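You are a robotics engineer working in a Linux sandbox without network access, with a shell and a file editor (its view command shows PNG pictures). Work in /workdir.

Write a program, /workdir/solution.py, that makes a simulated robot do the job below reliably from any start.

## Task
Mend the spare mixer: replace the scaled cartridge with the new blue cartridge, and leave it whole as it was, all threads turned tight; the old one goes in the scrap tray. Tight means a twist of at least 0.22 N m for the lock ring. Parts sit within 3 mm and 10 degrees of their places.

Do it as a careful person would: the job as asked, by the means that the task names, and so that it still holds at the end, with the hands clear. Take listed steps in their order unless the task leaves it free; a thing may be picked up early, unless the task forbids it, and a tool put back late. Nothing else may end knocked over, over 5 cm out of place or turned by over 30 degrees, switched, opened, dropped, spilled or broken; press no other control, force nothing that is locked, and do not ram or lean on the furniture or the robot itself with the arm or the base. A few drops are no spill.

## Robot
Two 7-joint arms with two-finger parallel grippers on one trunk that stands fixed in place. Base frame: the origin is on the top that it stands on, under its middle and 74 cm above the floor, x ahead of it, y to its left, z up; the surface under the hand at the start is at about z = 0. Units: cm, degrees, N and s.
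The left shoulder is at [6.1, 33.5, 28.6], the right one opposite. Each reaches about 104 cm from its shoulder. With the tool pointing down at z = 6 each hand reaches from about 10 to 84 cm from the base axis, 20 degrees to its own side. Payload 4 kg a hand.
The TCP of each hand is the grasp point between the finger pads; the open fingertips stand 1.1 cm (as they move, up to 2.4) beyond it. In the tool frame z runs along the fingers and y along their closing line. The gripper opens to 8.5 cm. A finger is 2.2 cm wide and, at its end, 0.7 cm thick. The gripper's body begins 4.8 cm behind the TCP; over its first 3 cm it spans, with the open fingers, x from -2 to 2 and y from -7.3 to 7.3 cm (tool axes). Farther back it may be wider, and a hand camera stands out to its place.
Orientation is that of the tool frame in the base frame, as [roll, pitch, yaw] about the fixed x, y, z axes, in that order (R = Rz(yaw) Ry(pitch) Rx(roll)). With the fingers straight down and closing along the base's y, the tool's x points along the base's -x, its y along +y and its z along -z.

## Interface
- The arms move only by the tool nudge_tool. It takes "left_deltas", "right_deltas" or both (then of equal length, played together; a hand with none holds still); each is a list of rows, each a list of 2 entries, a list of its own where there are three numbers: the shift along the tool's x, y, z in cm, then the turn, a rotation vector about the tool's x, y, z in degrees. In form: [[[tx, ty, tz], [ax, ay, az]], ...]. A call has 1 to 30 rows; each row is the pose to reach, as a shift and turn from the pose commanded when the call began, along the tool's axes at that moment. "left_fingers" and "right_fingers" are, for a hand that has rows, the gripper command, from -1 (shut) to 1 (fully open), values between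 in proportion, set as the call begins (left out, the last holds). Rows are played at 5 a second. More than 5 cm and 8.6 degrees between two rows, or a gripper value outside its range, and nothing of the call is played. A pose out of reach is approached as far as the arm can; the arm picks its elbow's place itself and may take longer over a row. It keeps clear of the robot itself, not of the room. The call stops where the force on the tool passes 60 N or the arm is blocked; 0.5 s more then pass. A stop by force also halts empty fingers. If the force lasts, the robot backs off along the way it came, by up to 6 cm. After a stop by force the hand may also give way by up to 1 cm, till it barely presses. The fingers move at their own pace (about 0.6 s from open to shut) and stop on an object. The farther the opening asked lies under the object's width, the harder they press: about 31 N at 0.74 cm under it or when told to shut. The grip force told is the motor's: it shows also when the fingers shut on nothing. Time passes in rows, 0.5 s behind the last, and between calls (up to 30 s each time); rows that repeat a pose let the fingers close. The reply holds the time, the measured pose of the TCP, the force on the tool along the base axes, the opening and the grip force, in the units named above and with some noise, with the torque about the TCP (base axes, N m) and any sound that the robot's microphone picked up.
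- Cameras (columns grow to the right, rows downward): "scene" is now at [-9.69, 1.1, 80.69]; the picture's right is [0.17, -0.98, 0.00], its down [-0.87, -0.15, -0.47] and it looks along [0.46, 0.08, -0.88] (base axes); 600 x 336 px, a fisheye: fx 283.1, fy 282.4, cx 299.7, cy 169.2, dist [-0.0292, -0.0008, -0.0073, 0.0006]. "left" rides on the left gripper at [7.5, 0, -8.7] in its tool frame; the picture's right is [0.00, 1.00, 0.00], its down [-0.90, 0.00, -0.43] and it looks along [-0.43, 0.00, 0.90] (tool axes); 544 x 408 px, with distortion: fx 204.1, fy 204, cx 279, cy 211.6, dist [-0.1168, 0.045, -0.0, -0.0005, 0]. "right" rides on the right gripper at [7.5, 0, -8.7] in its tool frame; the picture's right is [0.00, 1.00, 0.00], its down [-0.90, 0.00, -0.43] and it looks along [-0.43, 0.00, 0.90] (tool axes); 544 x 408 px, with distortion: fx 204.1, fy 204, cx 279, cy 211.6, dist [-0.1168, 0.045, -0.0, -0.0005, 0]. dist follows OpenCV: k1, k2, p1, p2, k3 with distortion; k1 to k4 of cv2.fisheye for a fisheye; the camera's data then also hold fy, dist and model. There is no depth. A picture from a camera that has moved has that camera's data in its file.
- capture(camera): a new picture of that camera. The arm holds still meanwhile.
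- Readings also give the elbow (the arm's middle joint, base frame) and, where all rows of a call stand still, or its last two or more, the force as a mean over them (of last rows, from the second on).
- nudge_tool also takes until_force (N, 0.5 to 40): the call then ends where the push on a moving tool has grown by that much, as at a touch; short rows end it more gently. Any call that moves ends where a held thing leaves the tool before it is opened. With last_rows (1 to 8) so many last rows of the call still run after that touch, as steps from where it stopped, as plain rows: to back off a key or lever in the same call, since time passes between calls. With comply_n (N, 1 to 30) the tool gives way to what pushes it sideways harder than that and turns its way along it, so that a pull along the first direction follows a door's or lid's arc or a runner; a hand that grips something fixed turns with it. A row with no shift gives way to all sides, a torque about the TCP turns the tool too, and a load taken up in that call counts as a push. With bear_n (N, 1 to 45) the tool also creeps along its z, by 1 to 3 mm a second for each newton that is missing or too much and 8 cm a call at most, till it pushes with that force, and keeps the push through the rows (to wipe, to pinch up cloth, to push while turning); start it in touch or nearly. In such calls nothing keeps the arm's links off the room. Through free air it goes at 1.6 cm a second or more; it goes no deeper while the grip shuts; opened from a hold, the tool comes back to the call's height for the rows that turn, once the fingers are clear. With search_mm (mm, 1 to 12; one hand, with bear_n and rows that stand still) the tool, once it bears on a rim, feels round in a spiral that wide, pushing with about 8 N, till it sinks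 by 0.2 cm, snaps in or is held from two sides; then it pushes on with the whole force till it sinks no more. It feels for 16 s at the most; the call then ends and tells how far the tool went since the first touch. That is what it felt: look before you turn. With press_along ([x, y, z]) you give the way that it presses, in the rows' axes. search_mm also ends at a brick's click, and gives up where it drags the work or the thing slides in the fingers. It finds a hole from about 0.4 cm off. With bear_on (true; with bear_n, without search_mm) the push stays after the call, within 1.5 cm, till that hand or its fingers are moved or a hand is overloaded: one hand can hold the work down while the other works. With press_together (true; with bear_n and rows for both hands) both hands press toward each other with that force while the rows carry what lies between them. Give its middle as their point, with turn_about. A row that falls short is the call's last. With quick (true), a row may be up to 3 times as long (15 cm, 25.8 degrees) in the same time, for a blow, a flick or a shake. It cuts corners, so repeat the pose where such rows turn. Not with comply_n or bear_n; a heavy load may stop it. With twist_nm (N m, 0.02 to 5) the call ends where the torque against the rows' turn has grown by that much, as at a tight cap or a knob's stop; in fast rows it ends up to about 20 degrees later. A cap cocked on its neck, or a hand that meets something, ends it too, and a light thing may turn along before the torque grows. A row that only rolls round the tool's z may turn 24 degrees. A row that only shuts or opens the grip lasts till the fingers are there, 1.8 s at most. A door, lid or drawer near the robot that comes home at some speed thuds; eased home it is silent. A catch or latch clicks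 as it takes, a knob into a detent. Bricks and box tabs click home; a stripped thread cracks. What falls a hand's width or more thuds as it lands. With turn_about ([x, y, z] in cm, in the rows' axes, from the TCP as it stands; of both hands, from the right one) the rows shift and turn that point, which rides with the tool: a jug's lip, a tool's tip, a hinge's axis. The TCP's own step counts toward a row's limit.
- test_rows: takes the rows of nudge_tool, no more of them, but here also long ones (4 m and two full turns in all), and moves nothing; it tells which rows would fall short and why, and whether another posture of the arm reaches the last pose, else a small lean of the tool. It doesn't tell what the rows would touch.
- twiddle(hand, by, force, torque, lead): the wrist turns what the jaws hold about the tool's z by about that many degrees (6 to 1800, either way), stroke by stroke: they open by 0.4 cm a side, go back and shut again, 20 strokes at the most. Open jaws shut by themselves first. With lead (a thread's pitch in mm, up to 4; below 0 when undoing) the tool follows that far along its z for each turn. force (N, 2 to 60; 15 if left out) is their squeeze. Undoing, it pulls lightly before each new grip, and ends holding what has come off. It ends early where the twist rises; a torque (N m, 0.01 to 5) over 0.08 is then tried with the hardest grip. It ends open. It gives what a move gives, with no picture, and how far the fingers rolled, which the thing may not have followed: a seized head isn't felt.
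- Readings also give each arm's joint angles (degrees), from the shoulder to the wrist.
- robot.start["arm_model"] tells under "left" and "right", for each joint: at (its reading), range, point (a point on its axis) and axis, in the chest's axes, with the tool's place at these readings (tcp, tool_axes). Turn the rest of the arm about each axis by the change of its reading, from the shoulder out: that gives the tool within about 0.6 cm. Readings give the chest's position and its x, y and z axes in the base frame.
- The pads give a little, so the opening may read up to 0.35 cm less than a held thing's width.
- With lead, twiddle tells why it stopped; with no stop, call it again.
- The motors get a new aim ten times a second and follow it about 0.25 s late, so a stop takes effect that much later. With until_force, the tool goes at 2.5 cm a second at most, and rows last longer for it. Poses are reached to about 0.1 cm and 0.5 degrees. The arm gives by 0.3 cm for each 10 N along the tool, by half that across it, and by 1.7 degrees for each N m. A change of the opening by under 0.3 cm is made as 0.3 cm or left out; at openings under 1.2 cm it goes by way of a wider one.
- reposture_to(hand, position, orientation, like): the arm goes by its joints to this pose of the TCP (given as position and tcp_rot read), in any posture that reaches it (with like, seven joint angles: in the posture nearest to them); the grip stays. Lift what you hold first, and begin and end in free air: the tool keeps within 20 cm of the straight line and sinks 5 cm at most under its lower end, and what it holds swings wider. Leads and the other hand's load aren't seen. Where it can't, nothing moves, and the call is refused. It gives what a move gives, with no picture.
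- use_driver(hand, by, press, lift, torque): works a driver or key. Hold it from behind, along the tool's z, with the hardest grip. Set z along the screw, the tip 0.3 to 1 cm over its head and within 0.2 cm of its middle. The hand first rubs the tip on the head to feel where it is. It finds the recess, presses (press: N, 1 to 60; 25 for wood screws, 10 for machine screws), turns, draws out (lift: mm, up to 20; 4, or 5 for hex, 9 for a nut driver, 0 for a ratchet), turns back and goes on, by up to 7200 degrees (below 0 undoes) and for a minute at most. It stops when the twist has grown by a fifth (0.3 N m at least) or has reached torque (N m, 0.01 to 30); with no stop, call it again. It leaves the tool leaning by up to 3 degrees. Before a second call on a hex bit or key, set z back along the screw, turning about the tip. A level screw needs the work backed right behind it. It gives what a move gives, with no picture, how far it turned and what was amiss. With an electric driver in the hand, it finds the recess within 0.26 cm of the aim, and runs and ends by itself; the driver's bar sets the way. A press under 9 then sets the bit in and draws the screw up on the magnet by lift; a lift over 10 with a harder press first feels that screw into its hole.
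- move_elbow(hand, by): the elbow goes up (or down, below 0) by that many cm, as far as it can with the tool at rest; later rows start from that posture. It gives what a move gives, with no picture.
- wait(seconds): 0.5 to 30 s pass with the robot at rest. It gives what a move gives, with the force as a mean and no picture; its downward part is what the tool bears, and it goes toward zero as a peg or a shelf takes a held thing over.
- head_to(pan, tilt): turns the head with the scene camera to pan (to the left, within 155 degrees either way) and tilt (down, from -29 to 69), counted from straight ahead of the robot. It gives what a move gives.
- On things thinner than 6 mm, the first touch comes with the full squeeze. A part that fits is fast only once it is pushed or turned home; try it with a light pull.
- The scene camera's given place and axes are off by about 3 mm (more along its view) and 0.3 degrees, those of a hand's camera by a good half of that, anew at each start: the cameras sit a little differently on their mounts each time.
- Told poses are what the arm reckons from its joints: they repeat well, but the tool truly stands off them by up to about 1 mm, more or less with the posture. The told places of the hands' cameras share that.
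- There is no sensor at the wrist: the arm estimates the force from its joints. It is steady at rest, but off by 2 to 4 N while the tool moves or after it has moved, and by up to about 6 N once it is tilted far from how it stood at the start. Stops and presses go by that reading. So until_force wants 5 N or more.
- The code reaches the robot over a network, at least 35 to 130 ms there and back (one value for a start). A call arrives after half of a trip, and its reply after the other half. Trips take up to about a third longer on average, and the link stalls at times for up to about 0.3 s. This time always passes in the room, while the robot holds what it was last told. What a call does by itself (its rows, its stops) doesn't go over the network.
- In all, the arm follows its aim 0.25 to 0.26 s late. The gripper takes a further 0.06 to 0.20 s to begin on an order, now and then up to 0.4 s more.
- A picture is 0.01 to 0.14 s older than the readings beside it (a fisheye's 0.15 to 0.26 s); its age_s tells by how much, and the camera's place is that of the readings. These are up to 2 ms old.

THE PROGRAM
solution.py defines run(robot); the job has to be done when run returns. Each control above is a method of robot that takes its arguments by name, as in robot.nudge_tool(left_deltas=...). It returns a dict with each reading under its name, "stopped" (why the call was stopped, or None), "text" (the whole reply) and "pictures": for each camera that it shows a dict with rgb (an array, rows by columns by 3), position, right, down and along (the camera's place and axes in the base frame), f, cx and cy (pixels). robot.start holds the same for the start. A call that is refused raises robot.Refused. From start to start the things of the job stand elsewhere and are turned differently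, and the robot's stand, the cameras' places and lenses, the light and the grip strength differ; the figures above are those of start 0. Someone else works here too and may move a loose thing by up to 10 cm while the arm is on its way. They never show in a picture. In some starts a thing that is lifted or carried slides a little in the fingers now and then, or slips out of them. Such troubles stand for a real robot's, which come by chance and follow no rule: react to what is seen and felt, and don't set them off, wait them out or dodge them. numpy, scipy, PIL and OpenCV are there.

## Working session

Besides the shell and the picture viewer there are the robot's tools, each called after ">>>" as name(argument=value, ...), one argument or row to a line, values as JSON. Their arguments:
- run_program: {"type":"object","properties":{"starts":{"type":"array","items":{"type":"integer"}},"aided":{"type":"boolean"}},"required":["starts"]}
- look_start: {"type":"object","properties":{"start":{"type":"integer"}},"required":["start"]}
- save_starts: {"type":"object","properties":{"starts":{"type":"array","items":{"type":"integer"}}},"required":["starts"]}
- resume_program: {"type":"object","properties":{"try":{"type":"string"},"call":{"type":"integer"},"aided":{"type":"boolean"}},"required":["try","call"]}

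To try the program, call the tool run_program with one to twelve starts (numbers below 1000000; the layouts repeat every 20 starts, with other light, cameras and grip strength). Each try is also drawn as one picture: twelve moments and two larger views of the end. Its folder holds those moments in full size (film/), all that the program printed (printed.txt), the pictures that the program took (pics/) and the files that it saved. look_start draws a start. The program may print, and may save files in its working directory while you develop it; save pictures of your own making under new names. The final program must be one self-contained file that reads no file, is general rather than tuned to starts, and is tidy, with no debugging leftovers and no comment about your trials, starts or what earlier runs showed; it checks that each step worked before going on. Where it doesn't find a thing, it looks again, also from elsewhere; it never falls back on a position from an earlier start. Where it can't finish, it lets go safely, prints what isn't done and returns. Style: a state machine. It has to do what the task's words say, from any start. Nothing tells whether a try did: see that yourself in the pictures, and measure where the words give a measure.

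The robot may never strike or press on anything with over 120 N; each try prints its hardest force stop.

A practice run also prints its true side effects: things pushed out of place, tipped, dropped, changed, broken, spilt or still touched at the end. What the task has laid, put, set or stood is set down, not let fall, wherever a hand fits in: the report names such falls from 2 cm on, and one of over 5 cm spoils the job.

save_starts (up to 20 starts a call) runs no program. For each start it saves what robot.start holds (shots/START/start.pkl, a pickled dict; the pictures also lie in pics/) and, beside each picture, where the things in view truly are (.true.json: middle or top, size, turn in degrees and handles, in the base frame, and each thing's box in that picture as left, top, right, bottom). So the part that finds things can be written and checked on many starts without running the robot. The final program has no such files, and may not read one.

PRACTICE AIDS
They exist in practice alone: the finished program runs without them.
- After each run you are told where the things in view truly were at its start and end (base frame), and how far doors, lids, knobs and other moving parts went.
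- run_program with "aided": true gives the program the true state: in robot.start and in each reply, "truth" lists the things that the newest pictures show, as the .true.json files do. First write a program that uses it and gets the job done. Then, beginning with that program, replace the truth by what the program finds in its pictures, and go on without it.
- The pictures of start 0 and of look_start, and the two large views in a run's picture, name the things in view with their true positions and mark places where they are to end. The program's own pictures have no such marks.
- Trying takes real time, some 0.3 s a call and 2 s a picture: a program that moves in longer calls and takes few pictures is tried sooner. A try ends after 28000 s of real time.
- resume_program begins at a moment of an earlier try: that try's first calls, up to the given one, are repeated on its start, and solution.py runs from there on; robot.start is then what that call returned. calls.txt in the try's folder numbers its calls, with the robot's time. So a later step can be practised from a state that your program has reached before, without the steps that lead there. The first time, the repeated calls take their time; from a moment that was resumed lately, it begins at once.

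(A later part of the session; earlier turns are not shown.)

View /workdir/pics/scenes0.png

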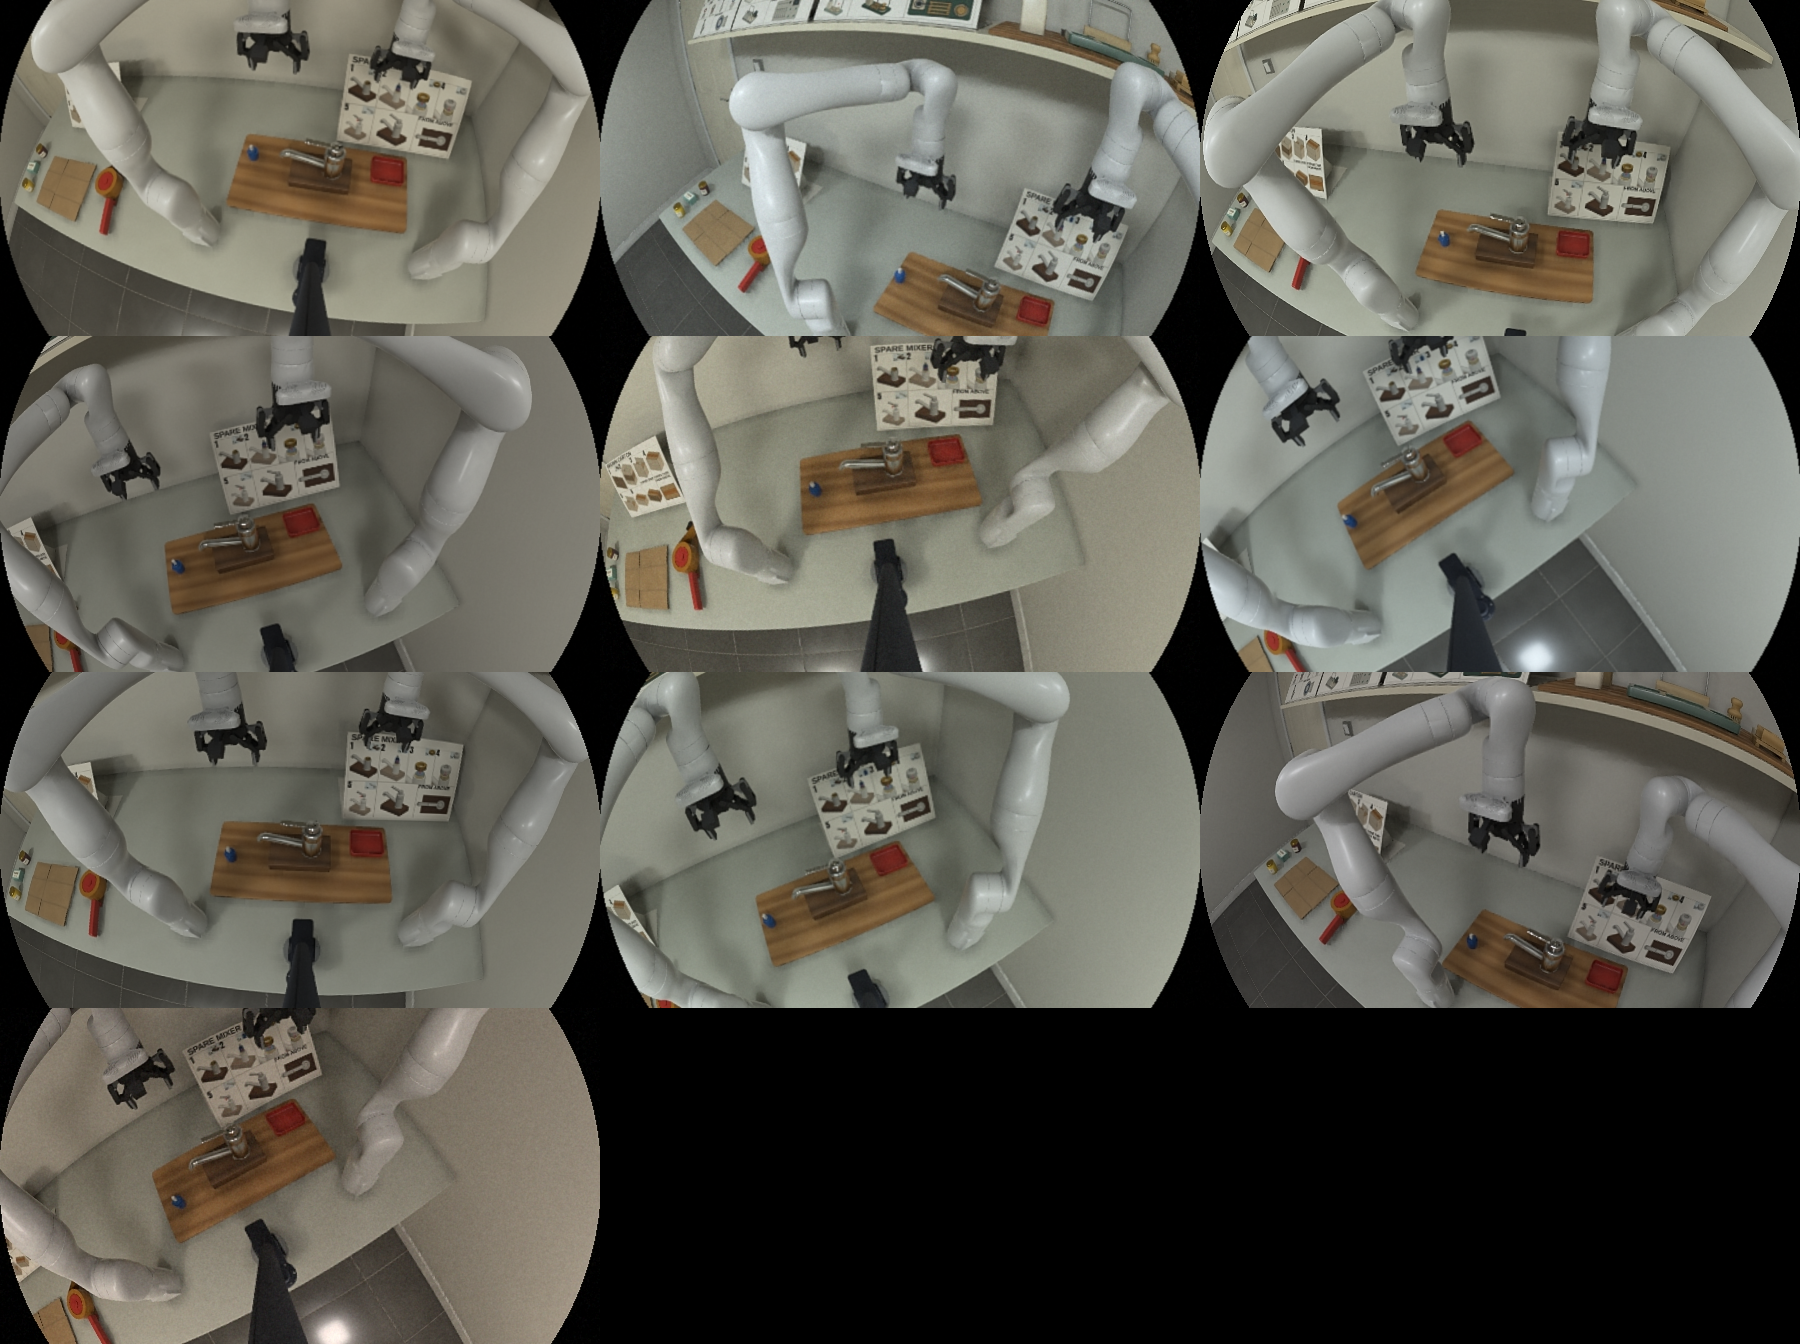

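View /workdir/pics/scenes1.png

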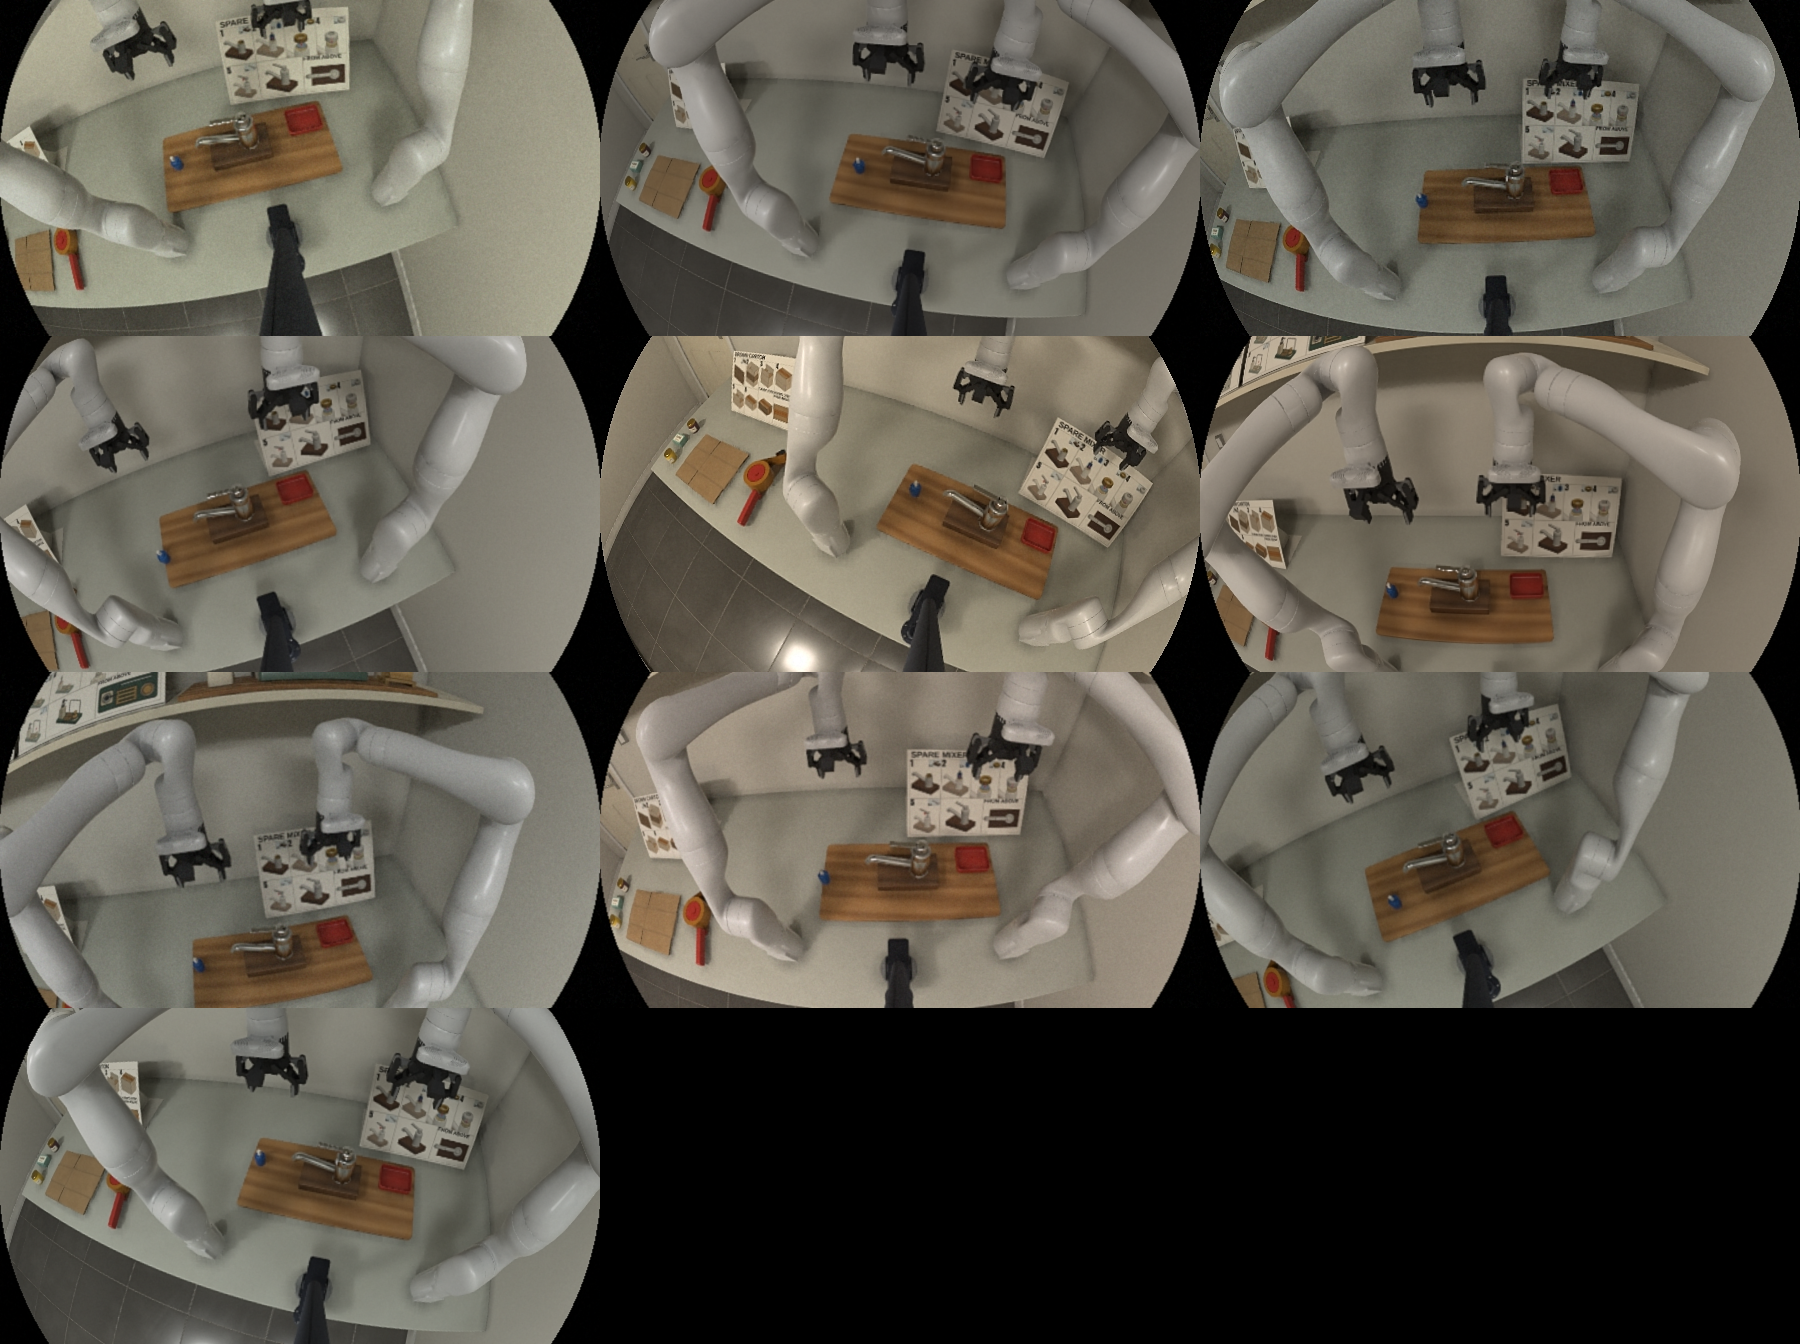

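```bash
mkdir -p /workdir/dev; cd /workdir; cat > dev/lib.py <<'EOF'
import numpy as np, cv2, pickle, time
from scipy.spatial.transform import Rotation as Rot

def rpy(a): return Rot.from_euler('xyz', a, degrees=True).as_matrix()
def rz(a): return Rot.from_euler('z', a, degrees=True).as_matrix()
def ry(a): return Rot.from_euler('y', a, degrees=True).as_matrix()
def rx(a): return Rot.from_euler('x', a, degrees=True).as_matrix()
DOWN = np.diag([-1., 1., -1.])
def down(yaw=0., lean=0.):
    # lean>0: fingers point forward (away from camera side)
    return rz(yaw) @ ry(-lean) @ DOWN

class Bot:
    def __init__(s, robot):
        s.r = robot; s.last = robot.start; s.n = 0
        s.cmd = {h: s.pose(h) for h in ('left', 'right')}
    def pose(s, h):
        return np.array(s.last[h + '_position'], float), rpy(s.last[h + '_tcp_rot'])
    def take(s, rep):
        if 'left_position' in rep: s.last = rep
        return rep
    def show(s, h, tag=''):
        L = s.last
        print(tag, 't', L['time'], h, L[h+'_position'], L[h+'_tcp_rot'], 'F', L[h+'_wrist_force'], 'T', L[h+'_ft_torque'], 'op', L[h+'_opening'], 'g', L[h+'_grip_force'], 'J', L[h+'_joint angles'], 'stop', L['stopped'])
    def extra(s):
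        keep=[l for l in s.last['text'].split('\n') if not l.startswith(('left_','right_','chest','head','time'))]
        if keep: print('    >>', ' | '.join(keep))
    def rows(s, h, p, R, step=4., ang=8., nmin=1):
        p0, R0 = s.cmd[h]
        d = R0.T @ (np.array(p, float) - p0)
        rv = Rot.from_matrix(R0.T @ R).as_rotvec(degrees=True)
        roll = np.linalg.norm(rv[:2]) < 1e-3
        n = int(max(nmin, np.ceil(np.linalg.norm(d) / step), np.ceil(np.linalg.norm(rv) / ang)))
        return [[(d * k / n).tolist(), (rv * k / n).tolist()] for k in range(1, n + 1)]
    def move(s, h, p=None, R=None, fingers=None, step=4., ang=8., hold=0, nmin=1, tag='', **kw):
        p = s.cmd[h][0] if p is None else np.array(p, float)
        R = s.cmd[h][1] if R is None else R
        rows = s.rows(h, p, R, step, ang, nmin)
        if len(rows) + hold > 30:
            p0, R0 = s.cmd[h]
            rv = Rot.from_matrix(R0.T @ R).as_rotvec()
            s.move(h, (p0 + p) / 2, R0 @ Rot.from_rotvec(rv / 2).as_matrix(), fingers, step, ang, **kw)
            if s.last['stopped']: return s.last
            return s.move(h, p, R, fingers, step, ang, hold, tag=tag, **kw)
        rows += [rows[-1]] * hold
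        a = {h + '_deltas': rows}
        if fingers is not None: a[h + '_fingers'] = float(fingers)
        rep = s.take(s.r.nudge_tool(**a, **kw))
        if rep['stopped'] or 'bear_n' in kw or 'comply_n' in kw: s.cmd[h] = s.pose(h)
        else: s.cmd[h] = (p, R)
        s.show(h, tag or 'move'); s.extra()
        return rep
    def grip(s, h, width, n=4, tag='grip'):
        return s.move(h, fingers=np.clip(width / 8.5 * 2 - 1, -1, 1), hold=n - 1, tag=tag)
    def sync(s, h): s.cmd[h] = s.pose(h)
    def call(s, name, h, **kw):
        rep = s.take(getattr(s.r, name)(**kw))
        s.sync(h); s.show(h, name); s.extra()
        return rep
    def snap(s, cam, name=None):
        rep = s.r.capture(camera=cam)
        pic = rep['pictures'][cam]
        if name:
            pickle.dump(dict(pic=pic, last={k: v for k, v in s.last.items() if k != 'pictures'}, truth=rep.get('truth')), open(name + '.pkl', 'wb'))
        return rep
def thing(rep, name):
    for t in rep.get('truth') or []:
        if t['name'] == name: return t
EOF
cat > dev/e1.py <<'EOF'
def run(robot):
    b = Bot(robot)
    print(robot.start.get('truth'))
    h='right'
    b.move('left',[35,30,38],down())
    # leaflet
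    b.move(h,[40,-23,30],down(0,35))
    r=b.snap(h,'leaf0'); print(r.keys(), r['text'])
    for y in (-9,-18,-28,-37):
        b.move(h,[47,y,19],down(0,35)); b.snap(h)
    for y in (-35,-23,-11):
        b.move(h,[41,y,11+2],down(0,35)); b.snap(h)
    b.move(h,[38,-15,30],down(0,0))
    # mixer
    b.move(h,[30.1,-1.5,26],down(0,0)); b.snap(h,'m0')
    b.move(h,[30.1,-1.5,22.5],down(0,0)); b.snap(h,'m1')
    b.move(h,[30.1,-1.5,26],down(0,0))
    b.move(h,[30.1,-10,24],down(90,20)); b.snap(h,'m2')
    b.move(h,[30.1,-10,17],down(90,40)); b.snap(h,'m3')
    b.move(h,[30.1,-12,28],down(0,0))
    h='left'
    b.move(h,[33.1,24.2,14],down(0,0)); b.snap(h,'c0')
    b.move(h,[33.1,24.2,10],down(0,0)); b.snap(h,'c1')
    b.move(h,[30.1,24.2,10],down(0,30)); b.snap(h,'c2')
    b.move(h,[33.1,28,10],down(-90,30)); b.snap(h,'c3')
    b.move(h,[33.1,28,25],down(0,0))
EOF
cat dev/lib.py dev/e1.py > solution.py
```

```text
(no output)
```

>>> run_program(
  starts=[0],
  aided=true,
)

```text
start 0: the program ran to its end; ended at 42 s after 37 calls; force stops 0; side effects: pressed on wallx- with the arm or base; picture: runs/002_start0/film.png
truly, at the start (base frame, cm): blue cartridge middle [33.1, 24.2, 4.4], turned 158.0 degrees; dome cover middle [30.1, -1.5, 15.3], turned -90.0 degrees; mixer handle middle [30.1, 1.9, 18.5], turned -90.0 degrees; mixer scrap top [34.6, -19.5, 1.4], turned -90.0 degrees; mixer leaflet middle [54.4, -22.8, 13.3], turned -90.0 degrees; scrap tray middle [34.6, -19.5, 2.3], turned -90.0 degrees; spare mixer middle [30.1, 3.4, 8.1], turned -90.0 degrees; mixer parts board middle [28.6, 1.0, 0.5], turned -90.0 degrees
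truly, at the end (base frame, cm): blue cartridge middle [33.1, 24.2, 4.4], turned 158.0 degrees; dome cover middle [30.1, -1.5, 15.3], turned -90.0 degrees; mixer handle middle [30.1, 1.9, 18.5], turned -90.0 degrees; mixer scrap top [34.6, -19.5, 1.4], turned -90.0 degrees; spare mixer middle [30.1, 3.4, 8.1], turned -90.0 degrees; scrap tray middle [34.6, -19.5, 2.3], turned -90.0 degrees; mixer parts board middle [28.6, 1.0, 0.5], turned -90.0 degrees; mixer leaflet middle [54.4, -22.8, 13.3], turned -90.0 degrees
0.0] | the right forearm leant on something, up to 188 N | hardest press of base, trunk or arm so far: 178 N | stops so far: 3 | stopped in row 3 (right hand): the arm was blocked (forearm on something outside); the commanded pose is now the measured one
move t 29.5 right [30.24, -12.04, 28.06] [179.7, 0.2, -180.0] F [1.9, 0.7, 0.6] T [-0.09, 0.29, -0.05] op 8.52 g 0.0 J [-24.1, 29.6, -93.7, 106.5, 30.4, 77.2, 102.6] stop None
    >> right joints allow a turn about the tool's z of: [310.0, -110.0] | the right forearm leant on something, up to 10 N | hardest press of base, trunk or arm so far: 178 N | stops so far: 3
move t 31.5 left [33.15, 24.06, 13.97] [179.9, -0.1, -180.0] F [0.6, -1.1, 1.9] T [0.09, 0.14, -0.03] op 8.52 g 0.1 J [8.1, 13.3, -11.6, 128.8, 4.4, 38.5, 157.1] stop None
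    >> left joints allow a turn about the tool's z of: [110.0, -360.0] | hardest press of base, trunk or arm so far: 178 N | stops so far: 3
move t 33.1 left [33.16, 24.14, 9.94] [-180.0, 0.0, -180.0] F [0.3, -0.8, 2.3] T [-0.03, 0.01, 0.04] op 8.52 g 0.0 J [9.2, 19.2, -10.6, 132.3, 7.2, 29.0, 154.4] stop None
    >> left joints allow a turn about the tool's z of: [110.0, -360.0] | hardest press of base, trunk or arm so far: 178 N | stops so far: 3
move t 34.2 left [32.0, 24.17, 9.97] [-179.8, 11.8, -179.9] F [0.6, 0.1, 1.6] T [0.04, 0.29, -0.12] op 8.52 g 0.0 J [24.9, 13.6, 1.5, 144.7, 21.2, 11.5, 136.0] stop None
    >> left hand out of reach, approached as far as the arm can: row 2 (row 2: joint 4 at its end (1 is at the shoulder); short by 0.3 cm and 3.0 degrees) | left joints allow a turn about the tool's z of: [100.0, -330.0] | hardest press of base, trunk or arm so far: 178 N | stops so far: 3
move t 38.6 left [34.58, 27.58, 9.15] [-160.2, 26.2, 107.0] F [0.6, -0.2, 1.7] T [0.04, 0.01, -0.01] op 8.52 g 0.0 J [-42.0, 117.3, -138.0, 121.0, 68.4, 117.5, 175.5] stop None
    >> left hand out of reach, approached as far as the arm can: row 12 (row 12: joint 6, 7 at its end (1 is at the shoulder); short by 0.5 cm and 8.0 degrees) | left joints allow a turn about the tool's z of: [0.0, -360.0] | hardest press of base, trunk or arm so far: 178 N | stops so far: 3
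move t 41.6 left [39.08, 27.57, 23.48] [177.4, -17.6, -171.7] F [-0.1, -2.1, -1.1] T [0.19, -0.02, -0.06] op 8.52 g 0.1 J [-36.4, 59.6, -97.5, 95.5, 43.0, 101.8, 107.9] stop None
    >> left joints allow a turn about the tool's z of: [80.0, -340.0] | hardest press of base, trunk or arm so far: 178 N | stops so far: 3
```

```bash
cd /workdir; ls runs/002_start0 runs/002_start0/pics; cat runs/002_start0/printed.txt | cut -c1-420; cat runs/002_start0/calls.txt | head -10 | cut -c1-200
```

```text
runs/002_start0:
c0.pkl
c1.pkl
c2.pkl
c3.pkl
calls.txt
film
film.png
leaf0.pkl
m0.pkl
m1.pkl
m2.pkl
m3.pkl
pics
printed.txt
solution.py

runs/002_start0/pics:
000_left.json
000_left.png
000_right.json
000_right.png
000_scene.json
000_scene.png
003_right.json
003_right.png
006_right.json
006_right.png
008_right.json
008_right.png
010_right.json
010_right.png
012_right.json
012_right.png
015_right.json
015_right.png
017_right.json
017_right.png
019_right.json
019_right.png
023_right.json
023_right.png
025_right.json
025_right.png
029_right.json
029_right.png
031_right.json
031_right.png
035_left.json
035_left.png
037_left.json
037_left.png
039_left.json
039_left.png
042_left.json
042_left.png
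[{'name': 'blue cartridge', 'centre': [33.1, 24.2, 4.4], 'size': [3.8, 3.5, 6.8], 'yaw': 158.0, 'tilt': 0, 'foot_top_z': [1.0, 7.8]}, {'name': 'dome cover', 'centre': [30.1, -1.5, 15.3], 'size': [5.5, 5.5, 2.9], 'yaw': -90.0, 'tilt': 0, 'foot_top_z': [13.8, 16.7]}, {'name': 'mixer handle', 'centre': [30.1, 1.9, 18.5], 'size': [10.2, 3.4, 2.9], 'yaw': -90.0, 'tilt': 0, 'foot_top_z': [17.0, 20.0]}, {'name': 'mixer scra
move t 2.1 left [35.1, 29.9, 37.96] [-180.0, 0.0, -180.0] F [1.5, -0.1, 1.5] T [-0.04, 0.15, 0.06] op 8.52 g 0.0 J [-0.1, -2.7, -5.6, 95.8, -0.2, 87.0, 174.5] stop None
    >> left joints allow a turn about the tool's z of: [0.0, -350.0]
move t 3.7 right [40.03, -23.04, 30.03] [-179.9, 34.8, -179.9] F [0.6, -0.5, 1.2] T [0.18, 0.18, 0.14] op 8.52 g 0.0 J [-14.9, -14.8, -34.3, 128.2, 6.8, 31.4, 154.4] stop None
    >> right joints allow a turn about the tool's z of: [360.0, -40.0]
dict_keys(['stopped', 'text', 'taken', 'truth', 'pictures']) taken
move t 6.7 right [46.99, -8.98, 18.97] [180.0, 35.0, -180.0] F [2.8, -0.6, -2.0] T [0.14, -0.1, 0.21] op 8.52 g 0.0 J [4.2, 30.1, -57.1, 120.5, 80.5, 52.6, 67.3] stop None
    >> right joints allow a turn about the tool's z of: [250.0, -110.0]
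move t 8.0 right [46.91, -18.04, 18.95] [179.8, 35.1, 180.0] F [1.6, -1.4, 1.2] T [0.24, 0.22, 0.25] op 8.52 g 0.1 J [-13.3, 22.2, -57.7, 130.2, 84.6, 39.0, 71.1] stop None
    >> right joints allow a turn about the tool's z of: [250.0, -100.0]
move t 9.4 right [46.96, -28.04, 18.97] [179.9, 35.0, -180.0] F [1.4, 0.9, 0.3] T [-0.05, 0.21, 0.06] op 8.52 g 0.1 J [-36.1, 15.5, -56.3, 136.1, 91.3, 21.4, 80.3] stop None
    >> right joints allow a turn about the tool's z of: [250.0, -90.0]
move t 10.8 right [47.02, -37.05, 19.02] [179.9, 35.1, -180.0] F [1.2, -0.2, 0.8] T [0.1, 0.15, 0.02] op 8.52 g 0.1 J [-53.7, 13.5, -50.3, 136.3, 92.7, 6.0, 96.7] stop None
    >> right joints allow a turn about the tool's z of: [360.0, -160.0]
move t 12.6 right [43.51, -35.91, 15.5] [179.9, 35.0, -180.0] F [1.4, 0.2, -1.2] T [-0.03, -0.04, 0.21] op 8.52 g 0.0 J [-64.1, 30.3, -74.6, 145.1, 114.4, 31.0, 73.6] stop None
    >> right hand out of reach, approached as far as the arm can: row 2 (row 2: joint 4 at its end (1 is at the shoulder); short by 0.8 cm and 0.0 degrees) | right joints allow a turn about the tool's z of: [260.0, -110.0]
move t 13.8 right [43.65, -34.59, 15.69] [-179.7, 35.1, -179.7] F [1.4, 1.8, -0.3] T [-0.13, 0.0, -0.01] op 8.52 g 0.1 J [-61.7, 33.3, -79.0, 145.1, 110.1, 37.3, 74.6] stop stopped in row 1 (right hand): the arm was blocked (upper arm on something outside); the commanded pose is now the measured one
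    >> right joints allow a turn about the tool's z of: [260.0, -100.0] | the right upper arm leant on something, up to 21 N | stops so far: 1 | stopped in row 1 (right hand): the arm was blocked (upper arm on something outside); the commanded pose is now the measured one
move t 14.8 right [43.82, -34.97, 16.16] [-177.9, 35.9, -179.0] F [0.9, 0.4, 0.1] T [0.07, -0.05, 0.16] op 8.52 g 0.0 J [-61.5, 33.4, -80.4, 145.1, 109.2, 39.8, 74.9] stop stopped in row 1 (right hand): the arm was blocked (upper arm on something outside); the commanded pose is now the measured one
    >> right hand out of reach, approached as far as the arm can: row 1 (row 1: joint 4 at its end (1 is at the shoulder); short by 2.0 cm and 0.0 degrees) | right joints allow a turn about the tool's z of: [250.0, -100.0] | the right upper arm leant on something, up to 88 N | hardest press of base, trunk or arm so far: 83 N | stops so far: 2 | stopped in row 1 (right hand): the arm was blocked (upper arm on somethin
move t 18.1 right [38.08, -15.12, 30.03] [179.9, -0.2, 180.0] F [2.6, -1.6, 3.1] T [0.36, 0.17, 0.02] op 8.52 g 0.1 J [-25.9, 32.7, -87.0, 96.1, 32.7, 83.3, 115.1] stop None
    >> right joints allow a turn about the tool's z of: [320.0, -90.0] | the right upper arm leant on something, up to 7 N | hardest press of base, trunk or arm so far: 83 N | stops so far: 2
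move t 19.7 right [30.22, -1.59, 26.04] [-179.8, -0.1, -180.0] F [2.3, -0.7, 1.0] T [0.15, 0.18, 0.02] op 8.52 g 0.0 J [4.9, 33.3, -75.0, 96.5, 33.0, 76.5, 94.2] stop None
    >> right joints allow a turn about the tool's z of: [300.0, -110.0] | hardest press of base, trunk or arm so far: 83 N | stops so far: 2
move t 20.7 right [30.15, -1.57, 22.56] [180.0, -0.2, 180.0] F [1.2, -1.1, 0.5] T [0.27, 0.17, 0.14] op 8.52 g 0.1 J [6.0, 35.3, -72.6, 100.7, 35.4, 71.2, 92.0] stop None
    >> right joints allow a turn about the tool's z of: [310.0, -120.0] | hardest press of base, trunk or arm so far: 83 N | stops so far: 2
move t 22.3 right [30.17, -1.47, 26.07] [180.0, -0.2, 180.0] F [2.4, -1.0, 0.0] T [0.33, 0.2, -0.02] op 8.52 g 0.1 J [4.9, 33.1, -74.7, 96.5, 32.7, 76.2, 94.5] stop None
    >> right joints allow a turn about the tool's z of: [300.0, -110.0] | hardest press of base, trunk or arm so far: 83 N | stops so far: 2
move t 25.3 right [30.23, -10.06, 24.04] [179.7, 20.4, -90.1] F [1.3, 0.7, -0.1] T [-0.03, 0.13, 0.19] op 8.52 g 0.0 J [-28.1, 60.3, -117.1, 121.1, 54.9, 74.8, 167.6] stop None
    >> right joints allow a turn about the tool's z of: [360.0, -30.0] | hardest press of base, trunk or arm so far: 83 N | stops so far: 2
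move t 26.4 right [30.06, -9.65, 21.18] [-179.6, 27.2, -89.0] F [1.4, 0.2, 0.1] T [-0.05, 0.21, 0.16] op 8.52 g 0.0 J [-31.3, 66.2, -116.2, 128.3, 62.0, 67.4, 166.1] stop stopped in row 3 (right hand): the arm was blocked (forearm on something outside); the commanded pose is now the measured one
    >> right joints allow a turn about the tool's z of: [360.0, -30.0] | the right forearm leant on something, up to 188 N | hardest press of base, trunk or arm so far: 178 N | stops so far: 3 | stopped in row 3 (right hand): the arm was blocked (forearm on something outside); the commanded pose is now the measured one
move t 29.5 right [30.24, -12.04, 28.06] [179.7, 0.2, -180.0] F [1.9, 0.7, 0.6] T [-0.09, 0.29, -0.05] op 8.52 g 0.0 J [-24.1, 29.6, -93.7, 106.5, 30.4, 77.2, 102.6] stop None
    >> right joints allow a turn about the tool's z of: [310.0, -110.0] | the right forearm leant on something, up to 10 N | hardest press of base, trunk or arm so far: 178 N | stops so far: 3
move t 31.5 left [33.15, 24.06, 13.97] [179.9, -0.1, -180.0] F [0.6, -1.1, 1.9] T [0.09, 0.14, -0.03] op 8.52 g 0.1 J [8.1, 13.3, -11.6, 128.8, 4.4, 38.5, 157.1] stop None
    >> left joints allow a turn about the tool's z of: [110.0, -360.0] | hardest press of base, trunk or arm so far: 178 N | stops so far: 3
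move t 33.1 left [33.16, 24.14, 9.94] [-180.0, 0.0, -180.0] F [0.3, -0.8, 2.3] T [-0.03, 0.01, 0.04] op 8.52 g 0.0 J [9.2, 19.2, -10.6, 132.3, 7.2, 29.0, 154.4] stop None
    >> left joints allow a turn about the tool's z of: [110.0, -360.0] | hardest press of base, trunk or arm so far: 178 N | stops so far: 3
move t 34.2 left [32.0, 24.17, 9.97] [-179.8, 11.8, -179.9] F [0.6, 0.1, 1.6] T [0.04, 0.29, -0.12] op 8.52 g 0.0 J [24.9, 13.6, 1.5, 144.7, 21.2, 11.5, 136.0] stop None
    >> left hand out of reach, approached as far as the arm can: row 2 (row 2: joint 4 at its end (1 is at the shoulder); short by 0.3 cm and 3.0 degrees) | left joints allow a turn about the tool's z of: [100.0, -330.0] | hardest press of base, trunk or arm so far: 178 N | stops so far: 3
move t 38.6 left [34.58, 27.58, 9.15] [-160.2, 26.2, 107.0] F [0.6, -0.2, 1.7] T [0.04, 0.01, -0.01] op 8.52 g 0.0 J [-42.0, 117.3, -138.0, 121.0, 68.4, 117.5, 175.5] stop None
    >> left hand out of reach, approached as far as the arm can: row 12 (row 12: joint 6, 7 at its end (1 is at the shoulder); short by 0.5 cm and 8.0 degrees) | left joints allow a turn about the tool's z of: [0.0, -360.0] | hardest press of base, trunk or arm so far: 178 N | stops so far: 3
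move t 41.6 left [39.08, 27.57, 23.48] [177.4, -17.6, -171.7] F [-0.1, -2.1, -1.1] T [0.19, -0.02, -0.06] op 8.52 g 0.1 J [-36.4, 59.6, -97.5, 95.5, 43.0, 101.8, 107.9] stop None
    >> left joints allow a turn about the tool's z of: [80.0, -340.0] | hardest press of base, trunk or arm so far: 178 N | stops so far: 3
1 2.1 s nudge_tool
2 3.7 s nudge_tool
3 3.8 s capture
4 6.7 s nudge_tool
5 6.8 s capture
6 8.0 s nudge_tool
7 8.0 s capture
8 9.4 s nudge_tool
9 9.4 s capture
10 10.8 s nudge_tool
```

View /workdir/runs/002_start0/film.png

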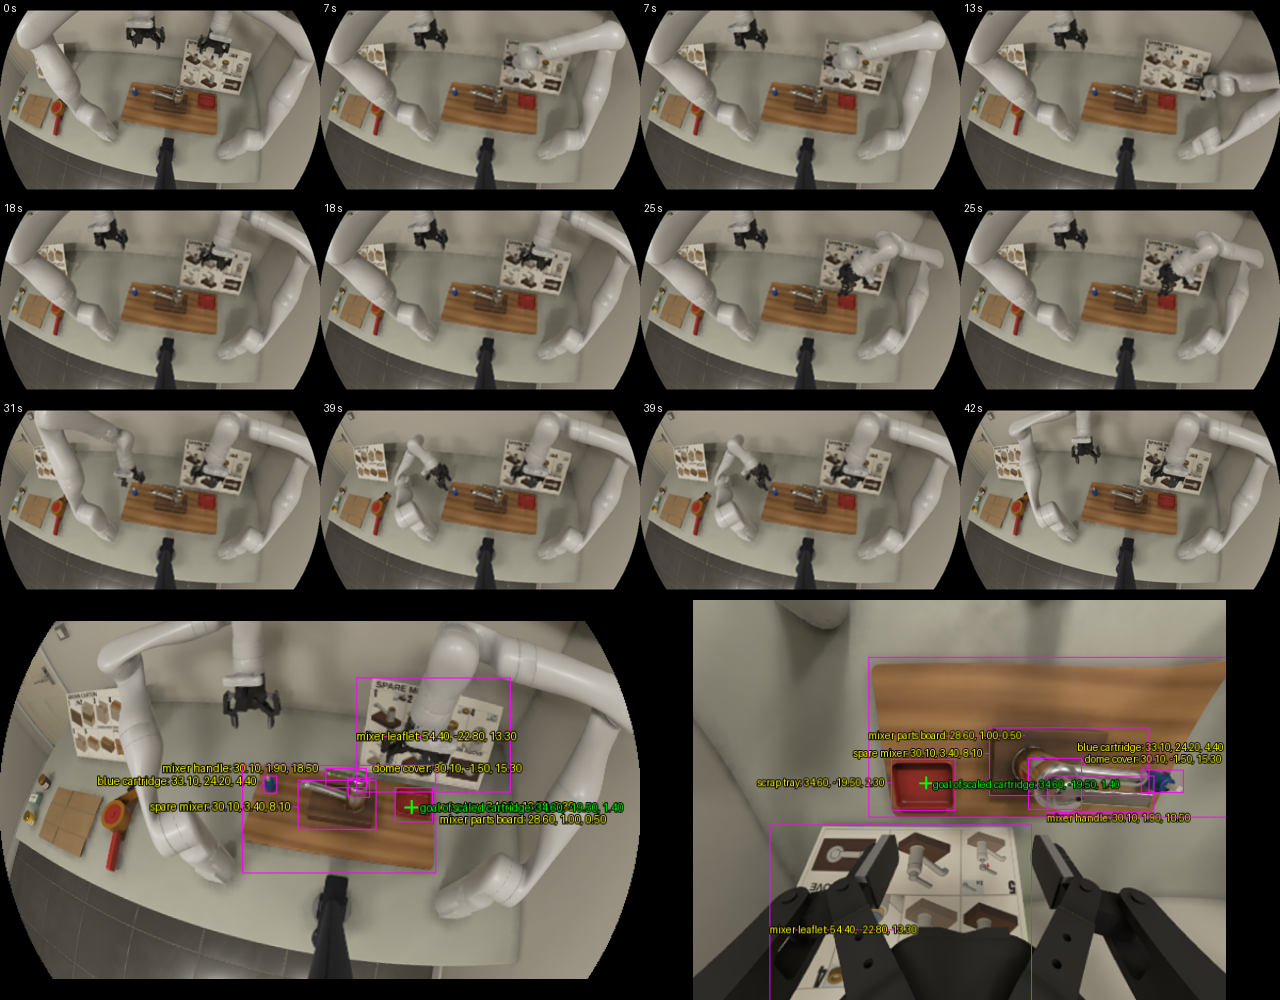

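```bash
cd /workdir; cat > dev/mont.py <<'EOF'
import sys
from PIL import Image
def mont(files,out,cols=2,scale=1.5,rot=False,crop=None):
    ims=[Image.open(f).convert('RGB') for f in files]
    if crop: ims=[i.crop(crop) for i in ims]
    if rot: ims=[i.rotate(180) for i in ims]
    ims=[i.resize((int(i.width*scale),int(i.height*scale)),Image.BICUBIC) for i in ims]
    w=max(i.width for i in ims);h=max(i.height for i in ims)
    W=Image.new('RGB',(w*cols,h*((len(ims)+cols-1)//cols)))
    for k,i in enumerate(ims): W.paste(i,((k%cols)*w,(k//cols)*h))
    W.save(out)
if __name__=='__main__':
    import argparse
    a=argparse.ArgumentParser();a.add_argument('files',nargs='+');a.add_argument('-o',default='/workdir/pics/m.png');a.add_argument('-c',type=int,default=2);a.add_argument('-s',type=float,default=1.5);a.add_argument('-r',action='store_true');a.add_argument('--crop',type=lambda s:tuple(map(int,s.split(','))))
    a=a.parse_args();mont(a.files,a.o,a.c,a.s,a.r,a.crop)
EOF
P=runs/002_start0/pics; python3 dev/mont.py $P/003_right.png $P/006_right.png $P/008_right.png $P/010_right.png $P/012_right.png $P/015_right.png -r -s 1.6 -o pics/leaf.png;  python3 dev/mont.py $P/023_right.png $P/025_right.png $P/029_right.png $P/031_right.png -s 1.7 -o pics/mix.png; python3 dev/mont.py $P/035_left.png $P/037_left.png $P/039_left.png $P/042_left.png -s 1.7 -o pics/cart.png
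```

```text
(no output)
```

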